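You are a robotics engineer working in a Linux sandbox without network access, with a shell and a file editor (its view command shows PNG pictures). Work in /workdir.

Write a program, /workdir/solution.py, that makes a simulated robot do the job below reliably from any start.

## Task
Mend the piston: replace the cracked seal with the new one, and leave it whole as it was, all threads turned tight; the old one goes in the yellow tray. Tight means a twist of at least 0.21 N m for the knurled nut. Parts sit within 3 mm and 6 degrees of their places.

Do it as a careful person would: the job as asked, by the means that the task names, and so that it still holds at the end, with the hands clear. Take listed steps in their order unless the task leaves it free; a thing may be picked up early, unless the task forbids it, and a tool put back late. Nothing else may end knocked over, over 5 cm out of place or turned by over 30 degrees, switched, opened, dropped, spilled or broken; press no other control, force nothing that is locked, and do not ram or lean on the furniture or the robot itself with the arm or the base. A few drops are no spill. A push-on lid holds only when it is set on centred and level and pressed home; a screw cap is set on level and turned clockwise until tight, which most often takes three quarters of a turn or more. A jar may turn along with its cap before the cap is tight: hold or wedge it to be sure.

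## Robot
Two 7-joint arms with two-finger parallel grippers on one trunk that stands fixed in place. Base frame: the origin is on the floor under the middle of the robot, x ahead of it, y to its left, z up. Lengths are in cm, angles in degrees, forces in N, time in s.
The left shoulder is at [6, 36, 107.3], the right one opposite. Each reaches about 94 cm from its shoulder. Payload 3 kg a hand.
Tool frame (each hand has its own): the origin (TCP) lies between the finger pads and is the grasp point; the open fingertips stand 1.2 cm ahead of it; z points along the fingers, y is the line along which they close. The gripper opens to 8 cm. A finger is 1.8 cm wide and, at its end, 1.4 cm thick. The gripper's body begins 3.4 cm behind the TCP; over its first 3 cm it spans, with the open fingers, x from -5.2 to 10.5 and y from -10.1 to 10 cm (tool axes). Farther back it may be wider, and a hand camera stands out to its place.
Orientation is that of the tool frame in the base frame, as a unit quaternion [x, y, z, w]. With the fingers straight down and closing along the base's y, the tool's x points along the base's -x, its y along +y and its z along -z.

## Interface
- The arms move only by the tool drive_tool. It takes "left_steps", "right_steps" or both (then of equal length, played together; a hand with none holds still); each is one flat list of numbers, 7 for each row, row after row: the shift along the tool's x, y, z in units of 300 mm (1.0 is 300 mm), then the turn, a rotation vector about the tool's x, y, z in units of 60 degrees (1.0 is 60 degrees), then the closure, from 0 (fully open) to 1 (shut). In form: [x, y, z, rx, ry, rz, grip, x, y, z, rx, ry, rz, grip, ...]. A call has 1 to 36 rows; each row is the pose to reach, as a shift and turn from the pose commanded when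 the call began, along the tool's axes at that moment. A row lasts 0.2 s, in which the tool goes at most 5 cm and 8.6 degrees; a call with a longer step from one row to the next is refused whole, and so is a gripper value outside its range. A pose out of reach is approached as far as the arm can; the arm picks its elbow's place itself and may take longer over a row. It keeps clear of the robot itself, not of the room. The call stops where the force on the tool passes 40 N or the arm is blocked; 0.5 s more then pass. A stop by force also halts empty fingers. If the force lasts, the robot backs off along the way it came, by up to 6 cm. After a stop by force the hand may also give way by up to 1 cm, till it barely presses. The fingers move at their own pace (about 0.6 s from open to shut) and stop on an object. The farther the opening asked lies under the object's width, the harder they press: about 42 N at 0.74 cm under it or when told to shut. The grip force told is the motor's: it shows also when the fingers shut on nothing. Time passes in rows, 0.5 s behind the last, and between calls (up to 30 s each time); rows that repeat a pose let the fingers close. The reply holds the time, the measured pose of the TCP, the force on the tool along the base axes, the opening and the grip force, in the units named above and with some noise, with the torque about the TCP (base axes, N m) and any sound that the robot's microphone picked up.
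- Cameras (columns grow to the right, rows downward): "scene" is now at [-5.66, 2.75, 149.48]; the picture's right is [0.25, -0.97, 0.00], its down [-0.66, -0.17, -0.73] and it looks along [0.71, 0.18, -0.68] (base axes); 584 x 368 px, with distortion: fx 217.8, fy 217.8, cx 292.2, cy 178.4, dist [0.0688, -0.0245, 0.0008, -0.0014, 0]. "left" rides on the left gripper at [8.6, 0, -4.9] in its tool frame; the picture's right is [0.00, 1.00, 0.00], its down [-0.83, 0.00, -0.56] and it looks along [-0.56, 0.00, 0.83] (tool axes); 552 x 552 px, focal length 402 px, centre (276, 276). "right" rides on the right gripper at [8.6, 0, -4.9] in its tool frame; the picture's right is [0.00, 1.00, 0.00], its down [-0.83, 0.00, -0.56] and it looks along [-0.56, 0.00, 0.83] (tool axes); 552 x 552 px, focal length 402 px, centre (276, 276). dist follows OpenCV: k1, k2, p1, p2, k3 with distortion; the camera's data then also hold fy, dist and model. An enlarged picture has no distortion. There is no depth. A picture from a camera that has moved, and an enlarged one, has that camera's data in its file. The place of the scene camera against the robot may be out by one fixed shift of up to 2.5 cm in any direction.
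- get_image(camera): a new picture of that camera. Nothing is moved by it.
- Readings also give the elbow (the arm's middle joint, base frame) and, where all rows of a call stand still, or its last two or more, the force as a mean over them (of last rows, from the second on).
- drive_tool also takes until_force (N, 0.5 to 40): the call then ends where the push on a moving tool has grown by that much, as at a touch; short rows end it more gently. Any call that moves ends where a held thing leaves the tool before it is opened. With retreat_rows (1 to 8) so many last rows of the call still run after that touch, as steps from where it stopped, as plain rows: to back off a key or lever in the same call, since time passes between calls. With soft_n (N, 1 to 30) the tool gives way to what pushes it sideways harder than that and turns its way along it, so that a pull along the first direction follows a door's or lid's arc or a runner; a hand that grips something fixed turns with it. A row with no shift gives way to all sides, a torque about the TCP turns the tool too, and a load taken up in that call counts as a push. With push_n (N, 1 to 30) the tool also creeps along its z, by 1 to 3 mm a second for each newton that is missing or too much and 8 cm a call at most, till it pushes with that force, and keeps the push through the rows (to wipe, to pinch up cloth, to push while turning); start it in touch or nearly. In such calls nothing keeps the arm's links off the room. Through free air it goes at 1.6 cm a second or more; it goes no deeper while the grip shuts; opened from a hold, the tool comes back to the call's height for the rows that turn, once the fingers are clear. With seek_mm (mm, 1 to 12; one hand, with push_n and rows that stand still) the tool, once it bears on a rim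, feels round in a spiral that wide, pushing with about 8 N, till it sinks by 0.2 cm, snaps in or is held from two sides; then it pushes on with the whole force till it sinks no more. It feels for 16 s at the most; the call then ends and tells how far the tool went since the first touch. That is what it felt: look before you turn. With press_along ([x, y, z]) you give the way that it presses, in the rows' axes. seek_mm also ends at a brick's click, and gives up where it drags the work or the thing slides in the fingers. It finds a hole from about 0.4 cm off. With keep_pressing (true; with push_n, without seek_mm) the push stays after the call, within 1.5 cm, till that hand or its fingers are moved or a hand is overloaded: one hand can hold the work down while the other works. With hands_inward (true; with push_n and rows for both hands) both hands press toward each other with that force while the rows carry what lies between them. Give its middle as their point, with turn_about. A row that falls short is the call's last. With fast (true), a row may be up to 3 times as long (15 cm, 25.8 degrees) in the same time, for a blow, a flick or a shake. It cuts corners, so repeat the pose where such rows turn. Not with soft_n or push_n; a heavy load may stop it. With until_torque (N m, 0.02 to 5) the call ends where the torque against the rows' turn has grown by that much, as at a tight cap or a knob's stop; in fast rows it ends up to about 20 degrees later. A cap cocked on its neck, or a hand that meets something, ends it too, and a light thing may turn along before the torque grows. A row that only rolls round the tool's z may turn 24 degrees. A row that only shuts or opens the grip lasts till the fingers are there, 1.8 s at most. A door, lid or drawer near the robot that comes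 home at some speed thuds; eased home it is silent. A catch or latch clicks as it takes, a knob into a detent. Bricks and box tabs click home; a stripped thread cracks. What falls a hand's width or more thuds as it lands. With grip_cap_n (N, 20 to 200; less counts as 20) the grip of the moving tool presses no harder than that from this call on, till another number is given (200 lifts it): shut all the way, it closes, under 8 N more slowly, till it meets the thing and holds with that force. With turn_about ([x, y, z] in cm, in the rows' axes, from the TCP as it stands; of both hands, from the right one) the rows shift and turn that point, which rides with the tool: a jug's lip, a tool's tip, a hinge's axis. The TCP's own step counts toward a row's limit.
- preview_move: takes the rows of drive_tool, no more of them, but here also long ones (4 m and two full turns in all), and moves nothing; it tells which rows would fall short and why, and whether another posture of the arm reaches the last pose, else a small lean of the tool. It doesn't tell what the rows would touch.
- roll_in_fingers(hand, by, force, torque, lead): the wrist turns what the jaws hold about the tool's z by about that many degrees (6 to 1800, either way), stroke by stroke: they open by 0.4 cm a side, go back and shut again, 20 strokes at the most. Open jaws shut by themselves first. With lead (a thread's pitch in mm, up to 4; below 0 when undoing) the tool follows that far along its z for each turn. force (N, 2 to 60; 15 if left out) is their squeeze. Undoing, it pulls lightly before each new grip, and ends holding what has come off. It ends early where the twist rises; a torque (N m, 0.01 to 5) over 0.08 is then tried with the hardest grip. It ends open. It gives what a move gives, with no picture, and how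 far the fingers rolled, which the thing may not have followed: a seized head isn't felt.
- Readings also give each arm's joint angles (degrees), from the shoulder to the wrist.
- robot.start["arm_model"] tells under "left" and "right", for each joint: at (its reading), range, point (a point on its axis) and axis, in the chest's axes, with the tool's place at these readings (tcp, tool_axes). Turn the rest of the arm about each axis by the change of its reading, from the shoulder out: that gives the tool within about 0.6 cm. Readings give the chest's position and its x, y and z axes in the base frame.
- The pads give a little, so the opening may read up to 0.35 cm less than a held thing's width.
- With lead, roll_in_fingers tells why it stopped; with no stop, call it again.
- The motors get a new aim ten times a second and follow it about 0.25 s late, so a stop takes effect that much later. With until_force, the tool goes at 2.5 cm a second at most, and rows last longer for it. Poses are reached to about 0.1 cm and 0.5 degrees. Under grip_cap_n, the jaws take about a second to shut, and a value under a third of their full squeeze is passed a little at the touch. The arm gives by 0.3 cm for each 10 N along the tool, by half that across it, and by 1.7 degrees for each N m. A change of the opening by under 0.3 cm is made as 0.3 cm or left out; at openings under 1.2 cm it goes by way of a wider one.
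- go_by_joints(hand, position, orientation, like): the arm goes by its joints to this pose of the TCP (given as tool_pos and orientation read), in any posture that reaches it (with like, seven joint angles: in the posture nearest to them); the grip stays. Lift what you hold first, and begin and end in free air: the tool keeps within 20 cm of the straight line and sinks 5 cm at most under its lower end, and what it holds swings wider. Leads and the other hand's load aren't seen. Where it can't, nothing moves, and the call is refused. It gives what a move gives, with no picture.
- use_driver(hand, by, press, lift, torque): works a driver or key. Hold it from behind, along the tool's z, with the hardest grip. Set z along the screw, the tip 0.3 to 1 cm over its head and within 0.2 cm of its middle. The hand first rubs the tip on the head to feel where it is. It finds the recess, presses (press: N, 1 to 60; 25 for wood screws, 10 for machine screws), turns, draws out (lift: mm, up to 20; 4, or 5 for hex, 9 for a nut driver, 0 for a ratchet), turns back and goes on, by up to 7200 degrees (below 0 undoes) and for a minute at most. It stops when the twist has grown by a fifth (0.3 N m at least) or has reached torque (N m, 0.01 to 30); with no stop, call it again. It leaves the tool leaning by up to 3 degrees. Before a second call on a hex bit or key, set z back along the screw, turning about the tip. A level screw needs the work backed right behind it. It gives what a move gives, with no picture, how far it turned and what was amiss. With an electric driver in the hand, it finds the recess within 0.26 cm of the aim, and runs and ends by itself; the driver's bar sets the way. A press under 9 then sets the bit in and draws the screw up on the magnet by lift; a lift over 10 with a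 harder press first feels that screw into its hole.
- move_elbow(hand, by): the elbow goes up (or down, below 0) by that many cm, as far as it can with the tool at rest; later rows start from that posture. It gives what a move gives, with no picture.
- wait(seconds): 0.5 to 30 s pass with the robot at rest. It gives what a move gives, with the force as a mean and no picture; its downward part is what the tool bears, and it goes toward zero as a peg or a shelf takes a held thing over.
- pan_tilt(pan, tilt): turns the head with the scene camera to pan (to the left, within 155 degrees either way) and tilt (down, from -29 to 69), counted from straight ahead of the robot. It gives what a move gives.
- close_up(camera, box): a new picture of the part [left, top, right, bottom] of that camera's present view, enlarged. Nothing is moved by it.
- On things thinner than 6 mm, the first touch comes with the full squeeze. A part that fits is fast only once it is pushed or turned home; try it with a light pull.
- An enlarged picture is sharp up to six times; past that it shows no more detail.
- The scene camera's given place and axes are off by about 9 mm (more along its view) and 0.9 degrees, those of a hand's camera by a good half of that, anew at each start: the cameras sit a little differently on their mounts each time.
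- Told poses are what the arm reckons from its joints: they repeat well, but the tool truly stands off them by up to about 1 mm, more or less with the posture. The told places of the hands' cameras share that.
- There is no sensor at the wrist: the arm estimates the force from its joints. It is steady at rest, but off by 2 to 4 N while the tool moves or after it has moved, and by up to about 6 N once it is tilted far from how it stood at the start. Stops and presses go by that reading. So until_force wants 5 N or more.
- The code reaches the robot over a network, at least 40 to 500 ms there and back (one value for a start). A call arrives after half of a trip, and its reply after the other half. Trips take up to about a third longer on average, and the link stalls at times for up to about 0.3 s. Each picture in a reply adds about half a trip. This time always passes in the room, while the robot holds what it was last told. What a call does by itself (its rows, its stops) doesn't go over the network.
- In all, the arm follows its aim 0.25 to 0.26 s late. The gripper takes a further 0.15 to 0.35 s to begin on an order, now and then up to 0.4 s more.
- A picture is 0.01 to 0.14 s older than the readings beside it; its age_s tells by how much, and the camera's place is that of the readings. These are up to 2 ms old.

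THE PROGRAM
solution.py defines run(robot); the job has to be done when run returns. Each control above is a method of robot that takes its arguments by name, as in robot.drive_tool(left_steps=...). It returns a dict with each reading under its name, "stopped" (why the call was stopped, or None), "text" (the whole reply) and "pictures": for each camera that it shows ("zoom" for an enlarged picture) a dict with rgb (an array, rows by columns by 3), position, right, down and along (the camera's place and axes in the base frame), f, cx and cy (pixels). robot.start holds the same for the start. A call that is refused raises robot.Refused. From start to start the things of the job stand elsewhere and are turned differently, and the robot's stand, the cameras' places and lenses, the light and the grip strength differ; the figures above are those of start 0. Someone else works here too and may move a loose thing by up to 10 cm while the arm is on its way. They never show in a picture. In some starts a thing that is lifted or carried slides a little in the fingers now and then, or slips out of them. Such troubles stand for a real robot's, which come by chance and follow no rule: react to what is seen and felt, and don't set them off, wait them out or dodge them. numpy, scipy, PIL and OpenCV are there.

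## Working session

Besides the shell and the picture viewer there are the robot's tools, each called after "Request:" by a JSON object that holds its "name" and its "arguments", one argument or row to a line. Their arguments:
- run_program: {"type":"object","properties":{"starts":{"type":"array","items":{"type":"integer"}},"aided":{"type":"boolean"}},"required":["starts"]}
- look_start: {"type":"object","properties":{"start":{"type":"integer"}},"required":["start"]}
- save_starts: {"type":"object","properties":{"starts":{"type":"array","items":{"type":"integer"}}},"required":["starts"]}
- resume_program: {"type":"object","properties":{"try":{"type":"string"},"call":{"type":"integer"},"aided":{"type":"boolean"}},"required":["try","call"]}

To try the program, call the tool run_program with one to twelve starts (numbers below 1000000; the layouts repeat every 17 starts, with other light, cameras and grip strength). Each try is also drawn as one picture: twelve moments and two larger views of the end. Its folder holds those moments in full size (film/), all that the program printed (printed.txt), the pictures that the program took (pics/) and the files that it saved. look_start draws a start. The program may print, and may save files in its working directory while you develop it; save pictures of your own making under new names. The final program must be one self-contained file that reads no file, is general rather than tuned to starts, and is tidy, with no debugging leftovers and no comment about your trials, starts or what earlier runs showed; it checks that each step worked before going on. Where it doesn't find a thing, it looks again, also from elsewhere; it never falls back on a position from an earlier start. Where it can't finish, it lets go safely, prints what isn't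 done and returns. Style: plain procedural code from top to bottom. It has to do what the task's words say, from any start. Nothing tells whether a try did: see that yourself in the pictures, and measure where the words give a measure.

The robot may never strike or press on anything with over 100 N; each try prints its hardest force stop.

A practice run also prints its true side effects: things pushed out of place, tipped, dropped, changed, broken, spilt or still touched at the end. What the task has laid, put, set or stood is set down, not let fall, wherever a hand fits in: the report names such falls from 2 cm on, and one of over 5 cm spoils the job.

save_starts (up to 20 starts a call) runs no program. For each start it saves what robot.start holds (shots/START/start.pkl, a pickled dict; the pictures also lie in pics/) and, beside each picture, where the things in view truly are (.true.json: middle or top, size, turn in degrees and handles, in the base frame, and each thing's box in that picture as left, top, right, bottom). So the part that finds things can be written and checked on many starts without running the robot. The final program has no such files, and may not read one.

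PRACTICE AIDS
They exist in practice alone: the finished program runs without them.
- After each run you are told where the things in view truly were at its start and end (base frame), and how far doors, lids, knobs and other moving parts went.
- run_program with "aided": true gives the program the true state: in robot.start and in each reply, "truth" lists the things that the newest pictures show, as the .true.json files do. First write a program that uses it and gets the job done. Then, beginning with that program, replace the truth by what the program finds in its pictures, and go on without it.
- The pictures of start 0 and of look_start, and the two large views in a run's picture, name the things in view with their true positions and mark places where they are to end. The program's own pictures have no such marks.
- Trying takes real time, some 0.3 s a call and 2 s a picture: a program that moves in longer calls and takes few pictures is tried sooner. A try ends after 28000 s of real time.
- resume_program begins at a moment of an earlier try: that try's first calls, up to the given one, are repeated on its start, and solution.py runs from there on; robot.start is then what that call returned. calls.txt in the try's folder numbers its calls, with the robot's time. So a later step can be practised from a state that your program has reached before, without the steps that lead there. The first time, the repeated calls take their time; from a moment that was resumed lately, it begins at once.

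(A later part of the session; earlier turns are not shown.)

View /workdir/pics/m1.png

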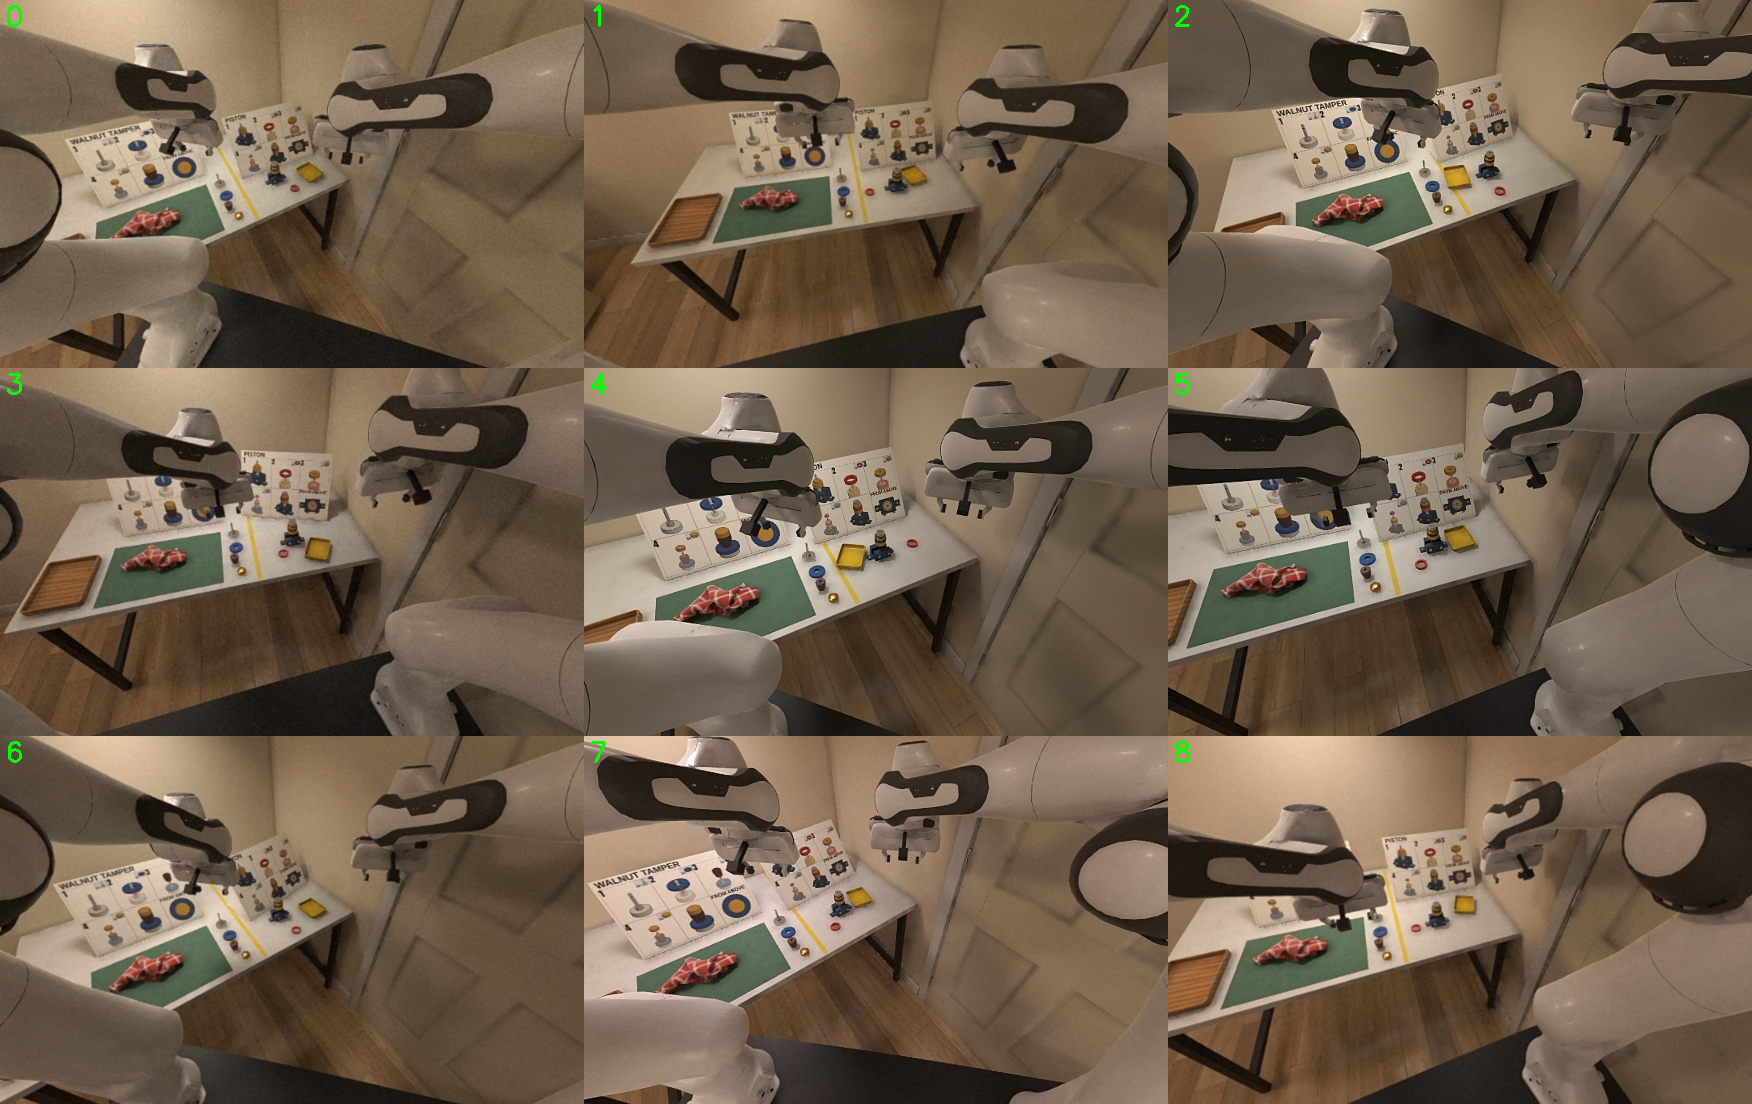

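View /workdir/pics/m2.png

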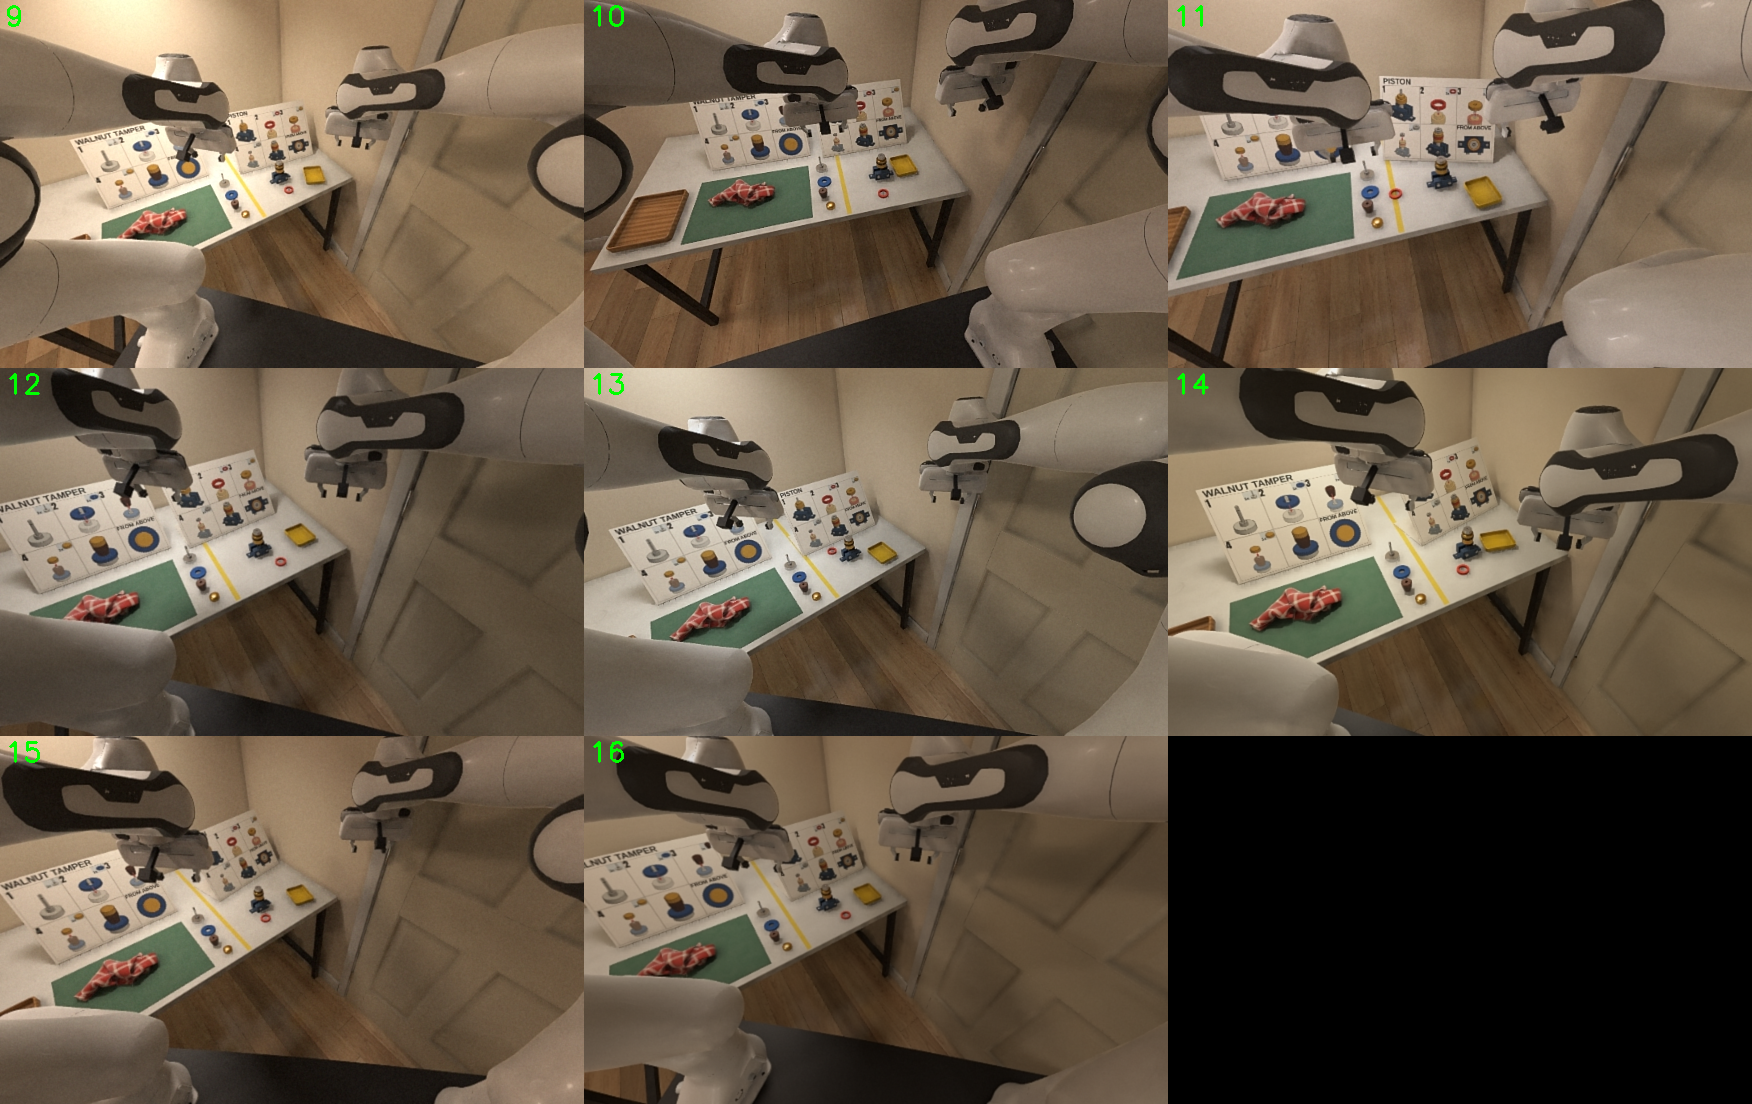

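```bash
cd /workdir; python3 -c "
import json,pickle
for i in range(17):
    d={}
    for c in ['scene','left','right']:
        for t in json.load(open(f'shots/{i}/pics/000_{c}.true.json'))['things']:
            d[t['name']]=t
    s=pickle.load(open(f'shots/{i}/start.pkl','rb'))
    print(i,s['left_tool_pos'],s['right_tool_pos'],s['head pan, tilt'],s['chest position'])
    for n,t in d.items():
        print('   ',n,t.get('centre',t.get('top')),t.get('size'),t.get('yaw'),t.get('foot_top_z'))
"
```

```text
0 [41.72, 46.4, 108.42] [48.49, 0.16, 109.22] [14.4, 42.7] [0.01, -0.0, 107.3]
    new seal [64.6, 20.1, 74.5] [4.4, 4.4, 1.0] -66.0 [74.0, 75.0]
    brass crown disc [68.2, 30.8, 83.1] [4.1, 3.9, 1.0] -45.0 [82.6, 83.6]
    knurled nut [68.2, 30.8, 84.4] [3.0, 2.9, 1.6] -45.0 [83.6, 85.2]
    cracked seal [68.2, 30.8, 82.1] [4.4, 4.4, 1.0] -45.0 [81.6, 82.6]
    tray [76.7, 15.4, 74.4] [8.9, 11.4] -37.0 None
    walnut tamper grip [46.0, 44.5, 75.8] [3.4, 3.2, 3.6] -45.0 [74.0, 77.6]
    brass pommel [43.0, 38.7, 74.9] [3.4, 3.3, 1.8] -45.0 [74.0, 75.8]
    blue levelling collar [52.2, 49.4, 74.5] [5.8, 5.5, 1.0] -45.0 [74.0, 75.0]
    tamping disc [58.1, 55.7, 77.7] [4.9, 4.9, 7.4] -45.0 [74.0, 81.4]
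    red towel [30.5, 70.4, 76.2] None None None
1 [53.93, 2.38, 112.64] [39.43, -39.1, 109.43] [-11.5, 41.8] [-0.01, -0.01, 107.29]
    new seal [69.1, -13.8, 74.5] [4.4, 4.4, 1.0] 26.0 [74.0, 75.0]
    brass crown disc [70.0, -26.5, 83.1] [4.1, 3.9, 1.0] -90.0 [82.6, 83.6]
    knurled nut [70.0, -26.5, 84.4] [3.0, 2.9, 1.6] -90.0 [83.6, 85.2]
    cracked seal [70.0, -26.5, 82.1] [4.4, 4.4, 1.0] -90.0 [81.6, 82.6]
    tray [76.0, -36.9, 74.4] [8.9, 11.4] -77.0 None
    walnut tamper grip [64.0, -1.0, 75.8] [3.4, 3.2, 3.6] -90.0 [74.0, 77.6]
    brass pommel [57.8, -3.0, 74.9] [3.4, 3.3, 1.8] -90.0 [74.0, 75.8]
    blue levelling collar [71.8, -2.0, 74.5] [5.8, 5.5, 1.0] -90.0 [74.0, 75.0]
2 [42.0, 39.45, 109.37] [58.94, -9.43, 111.27] [21.9, 42.5] [-0.01, -0.0, 107.3]
    new seal [66.5, 16.2, 74.5] [4.4, 4.4, 1.0] -137.0 [74.0, 75.0]
    brass crown disc [75.3, 23.7, 83.1] [4.1, 3.9, 1.0] -45.0 [82.6, 83.6]
    knurled nut [75.3, 23.7, 84.4] [3.0, 2.9, 1.6] -45.0 [83.6, 85.2]
    cracked seal [75.3, 23.7, 82.1] [4.4, 4.4, 1.0] -45.0 [81.6, 82.6]
    tray [67.4, 35.0, 74.4] [8.9, 11.4] 124.0 None
    walnut tamper grip [53.0, 37.5, 75.8] [3.4, 3.2, 3.6] -45.0 [74.0, 77.6]
    brass pommel [50.1, 31.7, 74.9] [3.4, 3.3, 1.8] -45.0 [74.0, 75.8]
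    blue levelling collar [59.3, 42.3, 74.5] [5.8, 5.5, 1.0] -45.0 [74.0, 75.0]
    red towel [37.5, 63.4, 76.2] None None None
    tamping disc [65.2, 48.6, 77.7] [4.9, 4.9, 7.4] -45.0 [74.0, 81.4]
    yellow tray [67.4, 35.0, 75.1] [9.5, 12.0, 2.2] 124.0 [74.0, 76.2]
3 [58.32, 3.46, 103.25] [38.9, -40.02, 112.81] [-13.9, 44.2] [0.0, -0.0, 107.3]
    new seal [63.5, -15.9, 74.5] [4.4, 4.4, 1.0] 161.0 [74.0, 75.0]
    brass crown disc [70.0, -21.5, 83.1] [4.1, 3.9, 1.0] -90.0 [82.6, 83.6]
    knurled nut [70.0, -21.5, 84.4] [3.0, 2.9, 1.6] -90.0 [83.6, 85.2]
    cracked seal [70.0, -21.5, 82.1] [4.4, 4.4, 1.0] -90.0 [81.6, 82.6]
    tray [61.7, -30.4, 74.4] [8.9, 11.4] -118.0 None
    walnut tamper grip [64.0, 4.0, 75.8] [3.4, 3.2, 3.6] -90.0 [74.0, 77.6]
    brass pommel [57.8, 2.0, 74.9] [3.4, 3.3, 1.8] -90.0 [74.0, 75.8]
    blue levelling collar [71.8, 3.0, 74.5] [5.8, 5.5, 1.0] -90.0 [74.0, 75.0]
    tamping disc [80.5, 3.3, 77.7] [4.9, 4.9, 7.4] -90.0 [74.0, 81.4]
    red towel [71.3, 33.3, 76.2] None None None
    yellow tray [61.7, -30.4, 75.1] [9.5, 12.0, 2.2] -118.0 [74.0, 76.2]
4 [38.57, 41.11, 107.98] [58.62, 1.69, 108.31] [17.7, 41.3] [0.0, 0.02, 107.3]
    new seal [81.5, 16.9, 74.5] [4.4, 4.4, 1.0] -119.0 [74.0, 75.0]
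    brass crown disc [71.8, 27.2, 83.1] [4.1, 3.9, 1.0] -45.0 [82.6, 83.6]
    knurled nut [71.8, 27.2, 84.4] [3.0, 2.9, 1.6] -45.0 [83.6, 85.2]
    cracked seal [71.8, 27.2, 82.1] [4.4, 4.4, 1.0] -45.0 [81.6, 82.6]
    tray [66.3, 36.9, 74.4] [8.9, 11.4] 101.0 None
    walnut tamper grip [49.5, 41.0, 75.8] [3.4, 3.2, 3.6] -45.0 [74.0, 77.6]
    brass pommel [46.5, 35.2, 74.9] [3.4, 3.3, 1.8] -45.0 [74.0, 75.8]
    blue levelling collar [55.7, 45.8, 74.5] [5.8, 5.5, 1.0] -45.0 [74.0, 75.0]
    red towel [34.0, 66.9, 76.2] None None None
    tamping disc [61.7, 52.2, 77.7] [4.9, 4.9, 7.4] -45.0 [74.0, 81.4]
    yellow tray [66.3, 36.9, 75.1] [9.5, 12.0, 2.2] 101.0 [74.0, 76.2]
5 [48.52, 1.94, 111.45] [51.69, -41.37, 108.56] [-19.8, 44.1] [-0.0, 0.0, 107.29]
    new seal [62.7, -14.7, 74.5] [4.4, 4.4, 1.0] 67.0 [74.0, 75.0]
    brass crown disc [70.0, -21.5, 83.1] [4.1, 3.9, 1.0] -90.0 [82.6, 83.6]
    knurled nut [70.0, -21.5, 84.4] [3.0, 2.9, 1.6] -90.0 [83.6, 85.2]
    cracked seal [70.0, -21.5, 82.1] [4.4, 4.4, 1.0] -90.0 [81.6, 82.6]
    tray [70.8, -32.2, 74.4] [8.9, 11.4] -87.0 None
    brass pommel [57.8, 2.0, 74.9] [3.4, 3.3, 1.8] -90.0 [74.0, 75.8]
    walnut tamper grip [64.0, 4.0, 75.8] [3.4, 3.2, 3.6] -90.0 [74.0, 77.6]
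    yellow tray [70.8, -32.2, 75.1] [9.5, 12.0, 2.2] -87.0 [74.0, 76.2]
    blue levelling collar [71.8, 3.0, 74.5] [5.8, 5.5, 1.0] -90.0 [74.0, 75.0]
6 [52.57, 39.76, 103.97] [60.33, -14.01, 109.26] [9.9, 41.5] [-0.01, 0.01, 107.31]
    new seal [67.4, 13.9, 74.5] [4.4, 4.4, 1.0] -179.0 [74.0, 75.0]
    brass crown disc [75.3, 23.7, 83.1] [4.1, 3.9, 1.0] -45.0 [82.6, 83.6]
    knurled nut [75.3, 23.7, 84.4] [3.0, 2.9, 1.6] -45.0 [83.6, 85.2]
    cracked seal [75.3, 23.7, 82.1] [4.4, 4.4, 1.0] -45.0 [81.6, 82.6]
    tray [83.2, 8.7, 74.4] [8.9, 11.4] -42.0 None
    walnut tamper grip [53.0, 37.5, 75.8] [3.4, 3.2, 3.6] -45.0 [74.0, 77.6]
    blue levelling collar [59.3, 42.3, 74.5] [5.8, 5.5, 1.0] -45.0 [74.0, 75.0]
    brass pommel [50.1, 31.7, 74.9] [3.4, 3.3, 1.8] -45.0 [74.0, 75.8]
    tamping disc [65.2, 48.6, 77.7] [4.9, 4.9, 7.4] -45.0 [74.0, 81.4]
    red towel [37.5, 63.4, 76.2] None None None
    door [47.5, -54.6, 99.9] None None None
7 [45.55, 37.06, 112.2] [59.82, 0.37, 110.4] [8.1, 44.1] [0.0, 0.01, 107.3]
    new seal [61.4, 27.1, 74.5] [4.4, 4.4, 1.0] -4.0 [74.0, 75.0]
    brass crown disc [71.8, 27.2, 83.1] [4.1, 3.9, 1.0] -45.0 [82.6, 83.6]
    knurled nut [71.8, 27.2, 84.4] [3.0, 2.9, 1.6] -45.0 [83.6, 85.2]
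    cracked seal [71.8, 27.2, 82.1] [4.4, 4.4, 1.0] -45.0 [81.6, 82.6]
    tray [81.5, 20.4, 74.4] [8.9, 11.4] -54.0 None
    walnut tamper grip [49.5, 41.0, 75.8] [3.4, 3.2, 3.6] -45.0 [74.0, 77.6]
    brass pommel [46.5, 35.2, 74.9] [3.4, 3.3, 1.8] -45.0 [74.0, 75.8]
    blue levelling collar [55.7, 45.8, 74.5] [5.8, 5.5, 1.0] -45.0 [74.0, 75.0]
    tamping disc [61.7, 52.2, 77.7] [4.9, 4.9, 7.4] -45.0 [74.0, 81.4]
8 [48.04, 7.07, 104.43] [51.33, -41.92, 105.48] [-20.3, 42.7] [0.0, -0.02, 107.3]
    new seal [69.2, -11.6, 74.5] [4.4, 4.4, 1.0] 179.0 [74.0, 75.0]
    brass crown disc [70.0, -21.5, 83.1] [4.1, 3.9, 1.0] -90.0 [82.6, 83.6]
    knurled nut [70.0, -21.5, 84.4] [3.0, 2.9, 1.6] -90.0 [83.6, 85.2]
    cracked seal [70.0, -21.5, 82.1] [4.4, 4.4, 1.0] -90.0 [81.6, 82.6]
    tray [76.7, -36.9, 74.4] [8.9, 11.4] -113.0 None
    brass pommel [57.8, 2.0, 74.9] [3.4, 3.3, 1.8] -90.0 [74.0, 75.8]
    walnut tamper grip [64.0, 4.0, 75.8] [3.4, 3.2, 3.6] -90.0 [74.0, 77.6]
    blue levelling collar [71.8, 3.0, 74.5] [5.8, 5.5, 1.0] -90.0 [74.0, 75.0]
    yellow tray [76.7, -36.9, 75.1] [9.5, 12.0, 2.2] -113.0 [74.0, 76.2]
    tamping disc [80.5, 3.3, 77.7] [4.9, 4.9, 7.4] -90.0 [74.0, 81.4]
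9 [42.48, 41.42, 107.14] [59.47, -3.28, 107.57] [13.3, 42.5] [0.0, 0.01, 107.31]
    new seal [64.9, 20.9, 74.5] [4.4, 4.4, 1.0] 20.0 [74.0, 75.0]
    brass crown disc [71.8, 27.2, 83.1] [4.1, 3.9, 1.0] -45.0 [82.6, 83.6]
    knurled nut [71.8, 27.2, 84.4] [3.0, 2.9, 1.6] -45.0 [83.6, 85.2]
    cracked seal [71.8, 27.2, 82.1] [4.4, 4.4, 1.0] -45.0 [81.6, 82.6]
    tray [77.5, 11.1, 74.4] [8.9, 11.4] -69.0 None
    walnut tamper grip [49.5, 41.0, 75.8] [3.4, 3.2, 3.6] -45.0 [74.0, 77.6]
    brass pommel [46.5, 35.2, 74.9] [3.4, 3.3, 1.8] -45.0 [74.0, 75.8]
    blue levelling collar [55.7, 45.8, 74.5] [5.8, 5.5, 1.0] -45.0 [74.0, 75.0]
    tamping disc [61.7, 52.2, 77.7] [4.9, 4.9, 7.4] -45.0 [74.0, 81.4]
    yellow tray [77.5, 11.1, 75.1] [9.5, 12.0, 2.2] -69.0 [74.0, 76.2]
    red towel [34.0, 66.9, 76.2] None None None
10 [58.12, -0.96, 108.32] [49.7, -40.95, 113.81] [-14.5, 44.1] [-0.02, 0.01, 107.31]
    new seal [59.0, -19.4, 74.5] [4.4, 4.4, 1.0] 169.0 [74.0, 75.0]
    brass crown disc [70.0, -21.5, 83.1] [4.1, 3.9, 1.0] -90.0 [82.6, 83.6]
    knurled nut [70.0, -21.5, 84.4] [3.0, 2.9, 1.6] -90.0 [83.6, 85.2]
    cracked seal [70.0, -21.5, 82.1] [4.4, 4.4, 1.0] -90.0 [81.6, 82.6]
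    tray [72.5, -32.3, 74.4] [8.9, 11.4] -87.0 None
    walnut tamper grip [64.0, 4.0, 75.8] [3.4, 3.2, 3.6] -90.0 [74.0, 77.6]
    brass pommel [57.8, 2.0, 74.9] [3.4, 3.3, 1.8] -90.0 [74.0, 75.8]
    blue levelling collar [71.8, 3.0, 74.5] [5.8, 5.5, 1.0] -90.0 [74.0, 75.0]
    tamping disc [80.5, 3.3, 77.7] [4.9, 4.9, 7.4] -90.0 [74.0, 81.4]
11 [54.74, 2.56, 104.43] [45.26, -35.71, 110.73] [-16.3, 43.2] [-0.0, -0.0, 107.3]
    new seal [68.7, -5.0, 74.5] [4.4, 4.4, 1.0] -156.0 [74.0, 75.0]
    brass crown disc [70.0, -21.5, 83.1] [4.1, 3.9, 1.0] -90.0 [82.6, 83.6]
    knurled nut [70.0, -21.5, 84.4] [3.0, 2.9, 1.6] -90.0 [83.6, 85.2]
    cracked seal [70.0, -21.5, 82.1] [4.4, 4.4, 1.0] -90.0 [81.6, 82.6]
    tray [60.7, -33.4, 74.4] [8.9, 11.4] -84.0 None
    brass pommel [57.8, 2.0, 74.9] [3.4, 3.3, 1.8] -90.0 [74.0, 75.8]
    walnut tamper grip [64.0, 4.0, 75.8] [3.4, 3.2, 3.6] -90.0 [74.0, 77.6]
    blue levelling collar [71.8, 3.0, 74.5] [5.8, 5.5, 1.0] -90.0 [74.0, 75.0]
    tamping disc [80.5, 3.3, 77.7] [4.9, 4.9, 7.4] -90.0 [74.0, 81.4]
    yellow tray [60.7, -33.4, 75.1] [9.5, 12.0, 2.2] -84.0 [74.0, 76.2]
    red towel [71.3, 33.3, 76.2] None None None
12 [47.13, 48.26, 111.0] [57.48, 1.39, 111.14] [11.3, 43.8] [-0.0, 0.0, 107.3]
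    new seal [64.0, 20.6, 74.5] [4.4, 4.4, 1.0] -50.0 [74.0, 75.0]
    brass crown disc [68.2, 30.7, 83.1] [4.1, 3.9, 1.0] -45.0 [82.6, 83.6]
    knurled nut [68.2, 30.7, 84.4] [3.0, 2.9, 1.6] -45.0 [83.6, 85.2]
    cracked seal [68.2, 30.7, 82.1] [4.4, 4.4, 1.0] -45.0 [81.6, 82.6]
    tray [81.0, 16.0, 74.4] [8.9, 11.4] -45.0 None
    walnut tamper grip [46.0, 44.5, 75.8] [3.4, 3.2, 3.6] -45.0 [74.0, 77.6]
    blue levelling collar [52.2, 49.3, 74.5] [5.8, 5.5, 1.0] -45.0 [74.0, 75.0]
    brass pommel [43.0, 38.7, 74.9] [3.4, 3.3, 1.8] -45.0 [74.0, 75.8]
    tamping disc [58.1, 55.7, 77.7] [4.9, 4.9, 7.4] -45.0 [74.0, 81.4]
    red towel [30.5, 70.4, 76.2] None None None
13 [49.2, 44.65, 108.43] [68.02, -14.1, 109.98] [8.2, 40.4] [-0.0, 0.01, 107.31]
    new seal [77.1, 33.1, 74.5] [4.4, 4.4, 1.0] 149.0 [74.0, 75.0]
    brass crown disc [75.3, 23.7, 83.1] [4.1, 3.9, 1.0] -45.0 [82.6, 83.6]
    knurled nut [75.3, 23.7, 84.4] [3.0, 2.9, 1.6] -45.0 [83.6, 85.2]
    cracked seal [75.3, 23.7, 82.1] [4.4, 4.4, 1.0] -45.0 [81.6, 82.6]
    tray [78.1, 9.1, 74.4] [8.9, 11.4] -44.0 None
    walnut tamper grip [53.0, 37.5, 75.8] [3.4, 3.2, 3.6] -45.0 [74.0, 77.6]
    blue levelling collar [59.3, 42.3, 74.5] [5.8, 5.5, 1.0] -45.0 [74.0, 75.0]
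    brass pommel [50.1, 31.7, 74.9] [3.4, 3.3, 1.8] -45.0 [74.0, 75.8]
    tamping disc [65.2, 48.6, 77.7] [4.9, 4.9, 7.4] -45.0 [74.0, 81.4]
    red towel [37.5, 63.4, 76.2] None None None
    yellow tray [78.1, 9.1, 75.1] [9.5, 12.0, 2.2] -44.0 [74.0, 76.2]
14 [45.58, 33.85, 112.31] [53.71, -3.38, 103.77] [16.4, 41.4] [0.01, -0.01, 107.29]
    new seal [66.2, 22.6, 74.5] [4.4, 4.4, 1.0] 161.0 [74.0, 75.0]
    brass crown disc [75.3, 23.7, 83.1] [4.1, 3.9, 1.0] -45.0 [82.6, 83.6]
    knurled nut [75.3, 23.7, 84.4] [3.0, 2.9, 1.6] -45.0 [83.6, 85.2]
    cracked seal [75.3, 23.7, 82.1] [4.4, 4.4, 1.0] -45.0 [81.6, 82.6]
    tray [84.1, 14.2, 74.4] [8.9, 11.4] 31.0 None
    walnut tamper grip [53.0, 37.5, 75.8] [3.4, 3.2, 3.6] -45.0 [74.0, 77.6]
    brass pommel [50.1, 31.7, 74.9] [3.4, 3.3, 1.8] -45.0 [74.0, 75.8]
    blue levelling collar [59.3, 42.3, 74.5] [5.8, 5.5, 1.0] -45.0 [74.0, 75.0]
    tamping disc [65.2, 48.6, 77.7] [4.9, 4.9, 7.4] -45.0 [74.0, 81.4]
15 [44.52, 36.05, 111.61] [66.74, -16.22, 109.31] [4.6, 43.6] [0.0, 0.01, 107.29]
    new seal [68.0, 20.1, 74.5] [4.4, 4.4, 1.0] 132.0 [74.0, 75.0]
    brass crown disc [75.3, 23.7, 83.1] [4.1, 3.9, 1.0] -45.0 [82.6, 83.6]
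    knurled nut [75.3, 23.7, 84.4] [3.0, 2.9, 1.6] -45.0 [83.6, 85.2]
    cracked seal [75.3, 23.7, 82.1] [4.4, 4.4, 1.0] -45.0 [81.6, 82.6]
    tray [84.0, 6.2, 74.4] [8.9, 11.4] -60.0 None
    walnut tamper grip [53.0, 37.5, 75.8] [3.4, 3.2, 3.6] -45.0 [74.0, 77.6]
    brass pommel [50.1, 31.7, 74.9] [3.4, 3.3, 1.8] -45.0 [74.0, 75.8]
    blue levelling collar [59.3, 42.3, 74.5] [5.8, 5.5, 1.0] -45.0 [74.0, 75.0]
    tamping disc [65.2, 48.6, 77.7] [4.9, 4.9, 7.4] -45.0 [74.0, 81.4]
    door [47.5, -54.6, 99.9] None None None
    yellow tray [84.0, 6.2, 75.1] [9.5, 12.0, 2.2] -60.0 [74.0, 76.2]
16 [45.59, 38.82, 108.86] [53.1, -2.94, 112.34] [8.8, 45.1] [-0.01, 0.01, 107.32]
    new seal [63.2, 21.4, 74.5] [4.4, 4.4, 1.0] -81.0 [74.0, 75.0]
    brass crown disc [68.2, 30.8, 83.1] [4.1, 3.9, 1.0] -45.0 [82.6, 83.6]
    knurled nut [68.2, 30.8, 84.4] [3.0, 2.9, 1.6] -45.0 [83.6, 85.2]
    cracked seal [68.2, 30.8, 82.1] [4.4, 4.4, 1.0] -45.0 [81.6, 82.6]
    tray [78.1, 14.6, 74.4] [8.9, 11.4] -47.0 None
    walnut tamper grip [46.0, 44.5, 75.8] [3.4, 3.2, 3.6] -45.0 [74.0, 77.6]
    brass pommel [43.0, 38.7, 74.9] [3.4, 3.3, 1.8] -45.0 [74.0, 75.8]
    blue levelling collar [52.2, 49.4, 74.5] [5.8, 5.5, 1.0] -45.0 [74.0, 75.0]
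    tamping disc [58.1, 55.7, 77.7] [4.9, 4.9, 7.4] -45.0 [74.0, 81.4]
```

```bash
mkdir -p /workdir/dev; cd /workdir; cat > dev/lib0.py <<'EOF'
import numpy as np, cv2, pickle
from scipy.spatial.transform import Rotation as Rot

def pose(r, hand):
    return np.array(r[hand+'_tool_pos'],float), Rot.from_quat(r[hand+'_orientation']).as_matrix()

def down(yaw, tilt=0.0):
    # yaw: heading of the tool's -x in the base frame; tilt: fingers lean toward that heading
    R0=np.diag([-1.,1,-1])
    return Rot.from_euler('z',yaw,degrees=True).as_matrix()@Rot.from_euler('y',-tilt,degrees=True).as_matrix()@R0

class Arm:
    def __init__(s, robot, hand):
        s.robot=robot; s.hand=hand; s.p,s.R=pose(robot.start,hand); s.g=0.0; s.last=robot.start
    def move(s,p=None,R=None,g=None,step=4.0,astep=7.5,hold=0,**kw):
        p=s.p if p is None else np.array(p,float); R=s.R if R is None else R
        if g is not None: s.g=g
        d=s.R.T@(p-s.p); rv=Rot.from_matrix(s.R.T@R).as_rotvec(degrees=True)
        n=int(max(1,np.ceil(np.linalg.norm(d)/step),np.ceil(np.linalg.norm(rv)/astep)))
        if n+hold>36:
            pm=(p+s.p)/2; Rm=s.R@Rot.from_rotvec(rv/2,degrees=True).as_matrix()
            s.move(pm,Rm,None,step,astep,0,**kw); return s.move(p,R,None,step,astep,hold,**kw)
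        rows=[]
        for i in list(range(1,n+1))+[n]*hold:
            rows+=list(d*i/n/30)+list(rv*i/n/60)+[s.g]
        r=getattr(s.robot,'drive_tool')(**{s.hand+'_steps':[float(x) for x in rows]},**kw)
        s.last=r
        pm,Rm=pose(r,s.hand)
        if r['stopped']: s.p,s.R=pm,Rm
        else: s.p,s.R=p,R
        return r
EOF
cat dev/lib0.py > solution.py; cat >> solution.py <<'EOF'

def run(robot):
    T={t['name']:t for t in robot.start['truth']} if isinstance(robot.start['truth'],list) else None
    print(robot.start['truth'])
    c=np.array(T['knurled nut']['centre']); yaw=T['knurled nut']['yaw']+90
    hand='left' if c[1]>0 else 'right'
    a=Arm(robot,hand)
    f=np.array([np.cos(np.radians(yaw)),np.sin(np.radians(yaw)),0])
    r=a.move(c-12*f+[0,0,20],down(yaw,15))
    print(r['text']); print(r.keys(), r['pictures'].keys())
    robot.get_image(camera=hand)
    robot.close_up(camera=hand,box=[138,250,414,526])
    r=a.move(c-10*f+[0,0,6],down(yaw,20))
    print(r['text'])
    r=robot.get_image(camera=hand)
    print(r['text'])
    r=robot.close_up(camera=hand,box=[176,176,376,376])
    print(r['text']); print({k:v for k,v in r['pictures']['zoom'].items() if k!='rgb'}, r['pictures']['zoom']['rgb'].shape)
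    r=a.move(c+[0,0,8],down(yaw,0))
    print(r['text'])
    r=robot.get_image(camera=hand)
    r=robot.close_up(camera=hand,box=[176,176,376,376])
    r=a.move(c+[0,0,3],down(yaw,0))
    r=robot.get_image(camera=hand)
    r=robot.close_up(camera=hand,box=[176,226,376,426])
    r=a.move(c+[0,0,20],down(yaw,0))
    r=robot.get_image(camera=hand)
EOF
```

```text
(no output)
```

Request:
{"name": "run_program", "arguments": {
  "starts": [0],
  "aided": true
}}

```text
start 0: the program ran to its end; ended at 11 s after 14 calls; force stops 0; side effects: none; picture: runs/002_start0/film.png
truly, at the start (base frame, cm): new seal middle [64.6, 20.1, 74.5], turned -66.0 degrees; brass crown disc middle [68.2, 30.8, 83.1], turned -45.0 degrees; knurled nut middle [68.2, 30.8, 84.4], turned -45.0 degrees; cracked seal middle [68.2, 30.8, 82.1], turned -45.0 degrees; tray top [76.7, 15.4, 74.4], turned -37.0 degrees; walnut tamper grip middle [46.0, 44.5, 75.8], turned -45.0 degrees; brass pommel middle [43.0, 38.7, 74.9], turned -45.0 degrees; blue levelling collar middle [52.2, 49.4, 74.5], turned -45.0 degrees; tamping disc middle [58.1, 55.7, 77.7], turned -45.0 degrees; red towel middle [30.5, 70.4, 76.2], its own corners [[26.9, 66.0, 74.3], [38.8, 63.9, 75.3], [38.6, 69.0, 74.3], [20.8, 77.1, 74.3]], 22% lying open
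truly, at the end (base frame, cm): new seal middle [64.6, 20.1, 74.5], turned -66.0 degrees; brass crown disc middle [68.2, 30.8, 83.1], turned -45.0 degrees; knurled nut middle [68.2, 30.8, 84.4], turned -45.0 degrees; cracked seal middle [68.2, 30.8, 82.1], turned -45.0 degrees; tray top [76.7, 15.4, 74.4], turned -37.0 degrees; leaflet middle [85.6, 38.5, 87.3], turned -46.0 degrees; yellow tray middle [76.7, 15.4, 75.1], turned -37.0 degrees; walnut tamper grip middle [46.0, 44.5, 75.8], turned -45.0 degrees; blue levelling collar middle [52.2, 49.4, 74.5], turned -45.0 degrees; brass pommel middle [43.0, 38.7, 74.9], turned -45.0 degrees; tamping disc middle [58.1, 55.7, 77.7], turned -45.0 degrees
0, -0.0001, 0.0002], [0.0001, 1.0, -0.0001], [-0.0002, 0.0001, 1.0]]
head pan, tilt: [14.4, 42.7]
dict_keys(['stopped', 'text', 'clock', 'left_tool_pos', 'left_orientation', 'left_ft_force', 'left_wrist_torque', 'left_gripper_width', 'left_finger_force', 'left_joint angles', 'left_elbow', 'right_tool_pos', 'right_orientation', 'right_ft_force', 'right_wrist_torque', 'right_gripper_width', 'right_finger_force', 'right_joint angles', 'right_elbow', "left joints allow a turn about the tool's z of", 'chest position', 'chest axes', 'head pan, tilt', 'truth', 'pictures']) dict_keys([])
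clock: 4.1
left_tool_pos: [61.14, 23.76, 90.36]
left_orientation: [-0.378, 0.909, 0.068, 0.161]
left_ft_force: [-0.3, 2.3, 2.3]
left_wrist_torque: [-0.38, 0.04, -0.01]
left_gripper_width: 8.0
left_finger_force: 0.0
left_joint angles: [-14.8, 16.9, 29.6, 127.9, -47.1, 35.6, 96.7]
left_elbow: [22.61, 36.22, 135.5]
right_tool_pos: [48.47, 0.15, 109.23]
right_orientation: [0.0, 1.0, 0.0, 0.0]
right_ft_force: [0.4, -1.2, -0.9]
right_wrist_torque: [0.12, 0.07, -0.04]
right_gripper_width: 8.0
right_finger_force: 0.0
right_joint angles: [35.5, 0.9, 4.9, 114.3, -0.1, 64.9, 40.4]
right_elbow: [12.7, -30.41, 138.81]
left joints allow a turn about the tool's z of: [320.0, -20.0]
chest position: [-0.01, -0.01, 107.3]
chest axes: [[1.0, 0.0, 0.0002], [0.0, 1.0, 0.0001], [-0.0002, -0.0001, 1.0]]
head pan, tilt: [14.4, 42.7]
taken
2.76 times; it has an f, cx and cy of its own
{'position': array([54.23, 16.86, 92.03]), 'right': array([-0.708 ,  0.7063,  0.0008]), 'down': array([0.4133, 0.4133, 0.8115]), 'along': array([ 0.5728,  0.5749, -0.5844]), 'f': 1109.9, 'cx': 276.0, 'cy': 276.0, 'age_s': 0.04} (552, 552, 3)
clock: 6.6
left_tool_pos: [68.23, 30.71, 92.39]
left_orientation: [-0.382, 0.924, 0.001, 0.0]
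left_ft_force: [1.8, 1.9, 1.1]
left_wrist_torque: [-0.16, 0.18, 0.1]
left_gripper_width: 8.0
left_finger_force: 0.2
left_joint angles: [-29.7, 28.3, 37.6, 109.2, -22.5, 49.9, 64.3]
left_elbow: [26.49, 41.91, 132.0]
right_tool_pos: [48.49, 0.15, 109.21]
right_orientation: [0.0, 1.0, 0.0, 0.0]
right_ft_force: [-0.6, -0.2, 0.7]
right_wrist_torque: [0.01, -0.1, 0.0]
right_gripper_width: 8.0
right_finger_force: 0.1
right_joint angles: [35.5, 0.9, 4.9, 114.3, -0.1, 64.9, 40.4]
right_elbow: [12.7, -30.41, 138.81]
left joints allow a turn about the tool's z of: [290.0, -60.0]
chest position: [0.01, -0.0, 107.3]
chest axes: [[1.0, 0.0, 0.0], [0.0, 1.0, 0.0], [0.0, 0.0, 1.0]]
head pan, tilt: [14.4, 42.7]
```

```bash
cd /workdir; ls -R runs/002_start0; cat runs/002_start0/calls.txt; head -c 3000 runs/002_start0/printed.txt
```

```text
runs/002_start0:
calls.txt
film
film.png
pics
printed.txt
solution.py

runs/002_start0/film:
00_0s.png
01_0s.png
02_0s.png
03_7s.png
04_7s.png
05_7s.png
06_7s.png
07_7s.png
08_7s.png
09_11s.png
10_11s.png
11_11s.png

runs/002_start0/pics:
000_left.json
000_left.png
000_right.json
000_right.png
000_scene.json
000_scene.png
002_left.json
002_left.png
003_zoom.json
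003_zoom.png
005_left.json
005_left.png
006_zoom.json
006_zoom.png
009_left.json
009_left.png
010_zoom.json
010_zoom.png
012_left.json
012_left.png
013_zoom.json
013_zoom.png
015_left.json
015_left.png
1 2.2 s drive_tool
2 2.4 s get_image
3 2.6 s close_up
4 4.1 s drive_tool
5 4.3 s get_image
6 4.5 s close_up
7 6.6 s drive_tool
8 6.8 s get_image
9 7.0 s close_up
10 8.1 s drive_tool
11 8.3 s get_image
12 8.5 s close_up
13 10.3 s drive_tool
14 10.5 s get_image
[{'name': 'new seal', 'centre': [64.6, 20.1, 74.5], 'size': [4.4, 4.4, 1.0], 'yaw': -66.0, 'tilt': 0, 'foot_top_z': [74.0, 75.0]}, {'name': 'brass crown disc', 'centre': [68.2, 30.8, 83.1], 'size': [4.1, 3.9, 1.0], 'yaw': -45.0, 'tilt': 0, 'foot_top_z': [82.6, 83.6]}, {'name': 'knurled nut', 'centre': [68.2, 30.8, 84.4], 'size': [3.0, 2.9, 1.6], 'yaw': -45.0, 'tilt': 0, 'foot_top_z': [83.6, 85.2]}, {'name': 'cracked seal', 'centre': [68.2, 30.8, 82.1], 'size': [4.4, 4.4, 1.0], 'yaw': -45.0, 'tilt': 0, 'foot_top_z': [81.6, 82.6]}, {'name': 'tray', 'top': [76.7, 15.4, 74.4], 'size': [8.9, 11.4], 'yaw': -37.0}, {'name': 'walnut tamper grip', 'centre': [46.0, 44.5, 75.8], 'size': [3.4, 3.2, 3.6], 'yaw': -45.0, 'tilt': 0, 'foot_top_z': [74.0, 77.6]}, {'name': 'brass pommel', 'centre': [43.0, 38.7, 74.9], 'size': [3.4, 3.3, 1.8], 'yaw': -45.0, 'tilt': 0, 'foot_top_z': [74.0, 75.8]}, {'name': 'blue levelling collar', 'centre': [52.2, 49.4, 74.5], 'size': [5.8, 5.5, 1.0], 'yaw': -45.0, 'tilt': 0, 'foot_top_z': [74.0, 75.0]}, {'name': 'tamping disc', 'centre': [58.1, 55.7, 77.7], 'size': [4.9, 4.9, 7.4], 'yaw': -45.0, 'tilt': 0, 'foot_top_z': [74.0, 81.4]}, {'name': 'red towel', 'centre': [30.5, 70.4, 76.2], 'corners': [[21.2, 79.9, 74.4], [35.2, 61.3, 75.5], [38.8, 63.9, 75.3], [25.7, 80.1, 74.6]], 'top_z': 79.8, 'own_corners':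 [[26.9, 66.0, 74.3], [38.8, 63.9, 75.3], [38.6, 69.0, 74.3], [20.8, 77.1, 74.3]], 'lies_open': 0.22}]
clock: 2.2
left_tool_pos: [59.78, 22.27, 104.41]
left_orientation: [-0.381, 0.915, 0.05, 0.12]
left_ft_force: [1.5, 1.3, 2.5]
left_wrist_torque: [-0.33, 0.39, 0.2]
left_gripper_width: 8.0
left_finger_force: 0.0
left_joint angles: [-20.2, -0.2, 37.6, 125.0, -17.4, 49.5, 73.3]
left_elbow: [13.79, 33.5, 138.89]
right_tool_pos: [48.46, 0.16, 109.23]
right_orientation: [0.0, 1.0, 0.0, 0.0]
right_ft_force: [0.2, 0.5, 0.4]
right_wrist_torque: [-0.05, 0.01, 0.06]
right_gripper_width: 8.0
right_finger_force: 0.0
right_joint angles: [35.5, 0.9, 4.9, 114.3, -0.1, 64.9, 40.4]
right_elbow: [12.7, -30.41, 138.81]
left joints allow a turn about the tool's z of: [280.0, -40.0]
chest position: [-0.01, 0.01, 107.3]
chest axes: [[1.0, -0.0001, 0.0002], [0.0001, 1.0, -0.0001], [-0.0002, 0.0001, 1.0]]
head pan, tilt: [14.4, 42.7]
dict_keys(['stopped', 'text', 'clock', 'left_tool_pos', 'left_orientation', 'left_ft_force', 'left_wrist_torque', 'left_gripper_width', 'left_finger_force', 'left_joint angles', 'left_elbow', 'right_tool_pos', 'right_orientation', 'right_ft_force', 'right_wrist_torque', 'right_gripper_width', 'right_finger_force', 'right_joint angles', 'right_elbow', "left joints allow a turn about the tool's z of", 'chest position', 'chest axes', 'head pan, tilt', 'truth', 'pictures']) dict_keys([])
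clock: 4.1
left_tool_pos: [61.14, 23.76, 90.36]
left_orientation: [-0.378, 0.909, 0.068, 0.161]
left_ft_force: [-0.3, 2.3, 2.3]
left_wrist_torque: [-0.38, 0.04, -0.01]
left_gripper_width: 8.0
left_finger_force: 0.0
left_joint angles: [-14.8, 16.9
```

View /workdir/runs/002_start0/film.png

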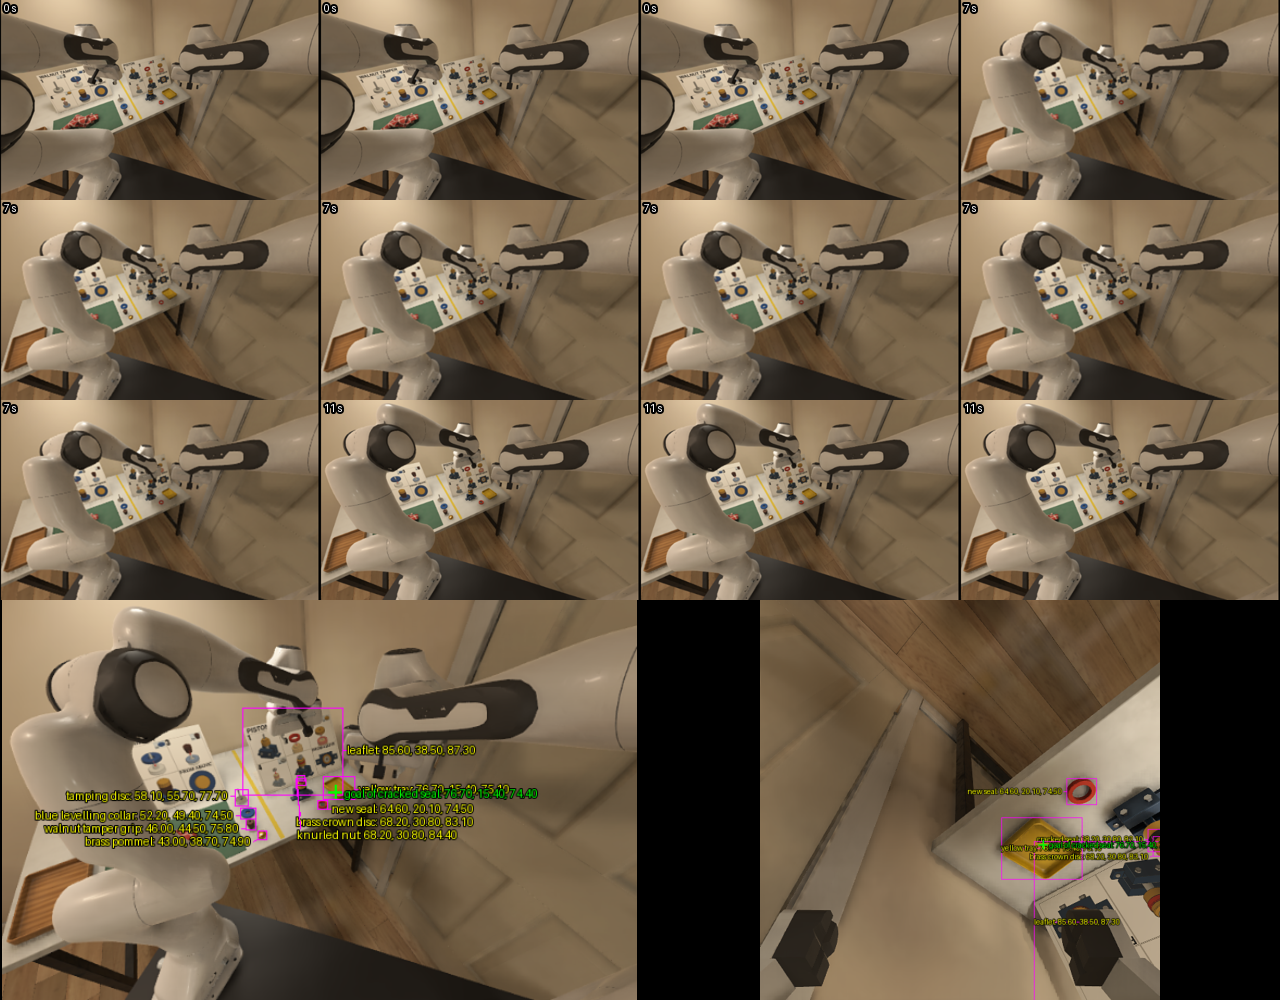

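```bash
cd /workdir; cat > dev/mont.py <<'EOF'
import sys,cv2,numpy as np,os
def mont(files,out,cols=3,size=552,rot=False):
    ims=[]
    for f in files:
        m=cv2.imread(f) if isinstance(f,str) else f
        if rot: m=m[::-1,::-1].copy()
        s=size/max(m.shape[:2]); m=cv2.resize(m,None,fx=s,fy=s,interpolation=cv2.INTER_AREA if s<1 else cv2.INTER_CUBIC)
        c=np.zeros((size,size,3),np.uint8); c[:m.shape[0],:m.shape[1]]=m[:size,:size]
        if isinstance(f,str):
            parts=f.split('/'); lab=(parts[-3][-12:]+' ' if len(parts)>2 else '')+parts[-1][:-4]
            cv2.putText(c,lab,(4,14),0,0.45,(0,255,0),1)
        ims.append(c)
    while len(ims)%cols: ims.append(np.zeros_like(ims[0]))
    cv2.imwrite(out,np.vstack([np.hstack(ims[i:i+cols]) for i in range(0,len(ims),cols)]))
if __name__=='__main__':
    out,cols,size=sys.argv[1],int(sys.argv[2]),int(sys.argv[3])
    mont(sys.argv[4:],out,cols,size)
EOF
P=runs/002_start0/pics; python3 dev/mont.py pics/m.png 3 552 $P/002_left.png $P/003_zoom.png $P/005_left.png $P/006_zoom.png $P/009_left.png $P/010_zoom.png $P/012_left.png $P/013_zoom.png $P/015_left.png
```

```text
(no output)
```

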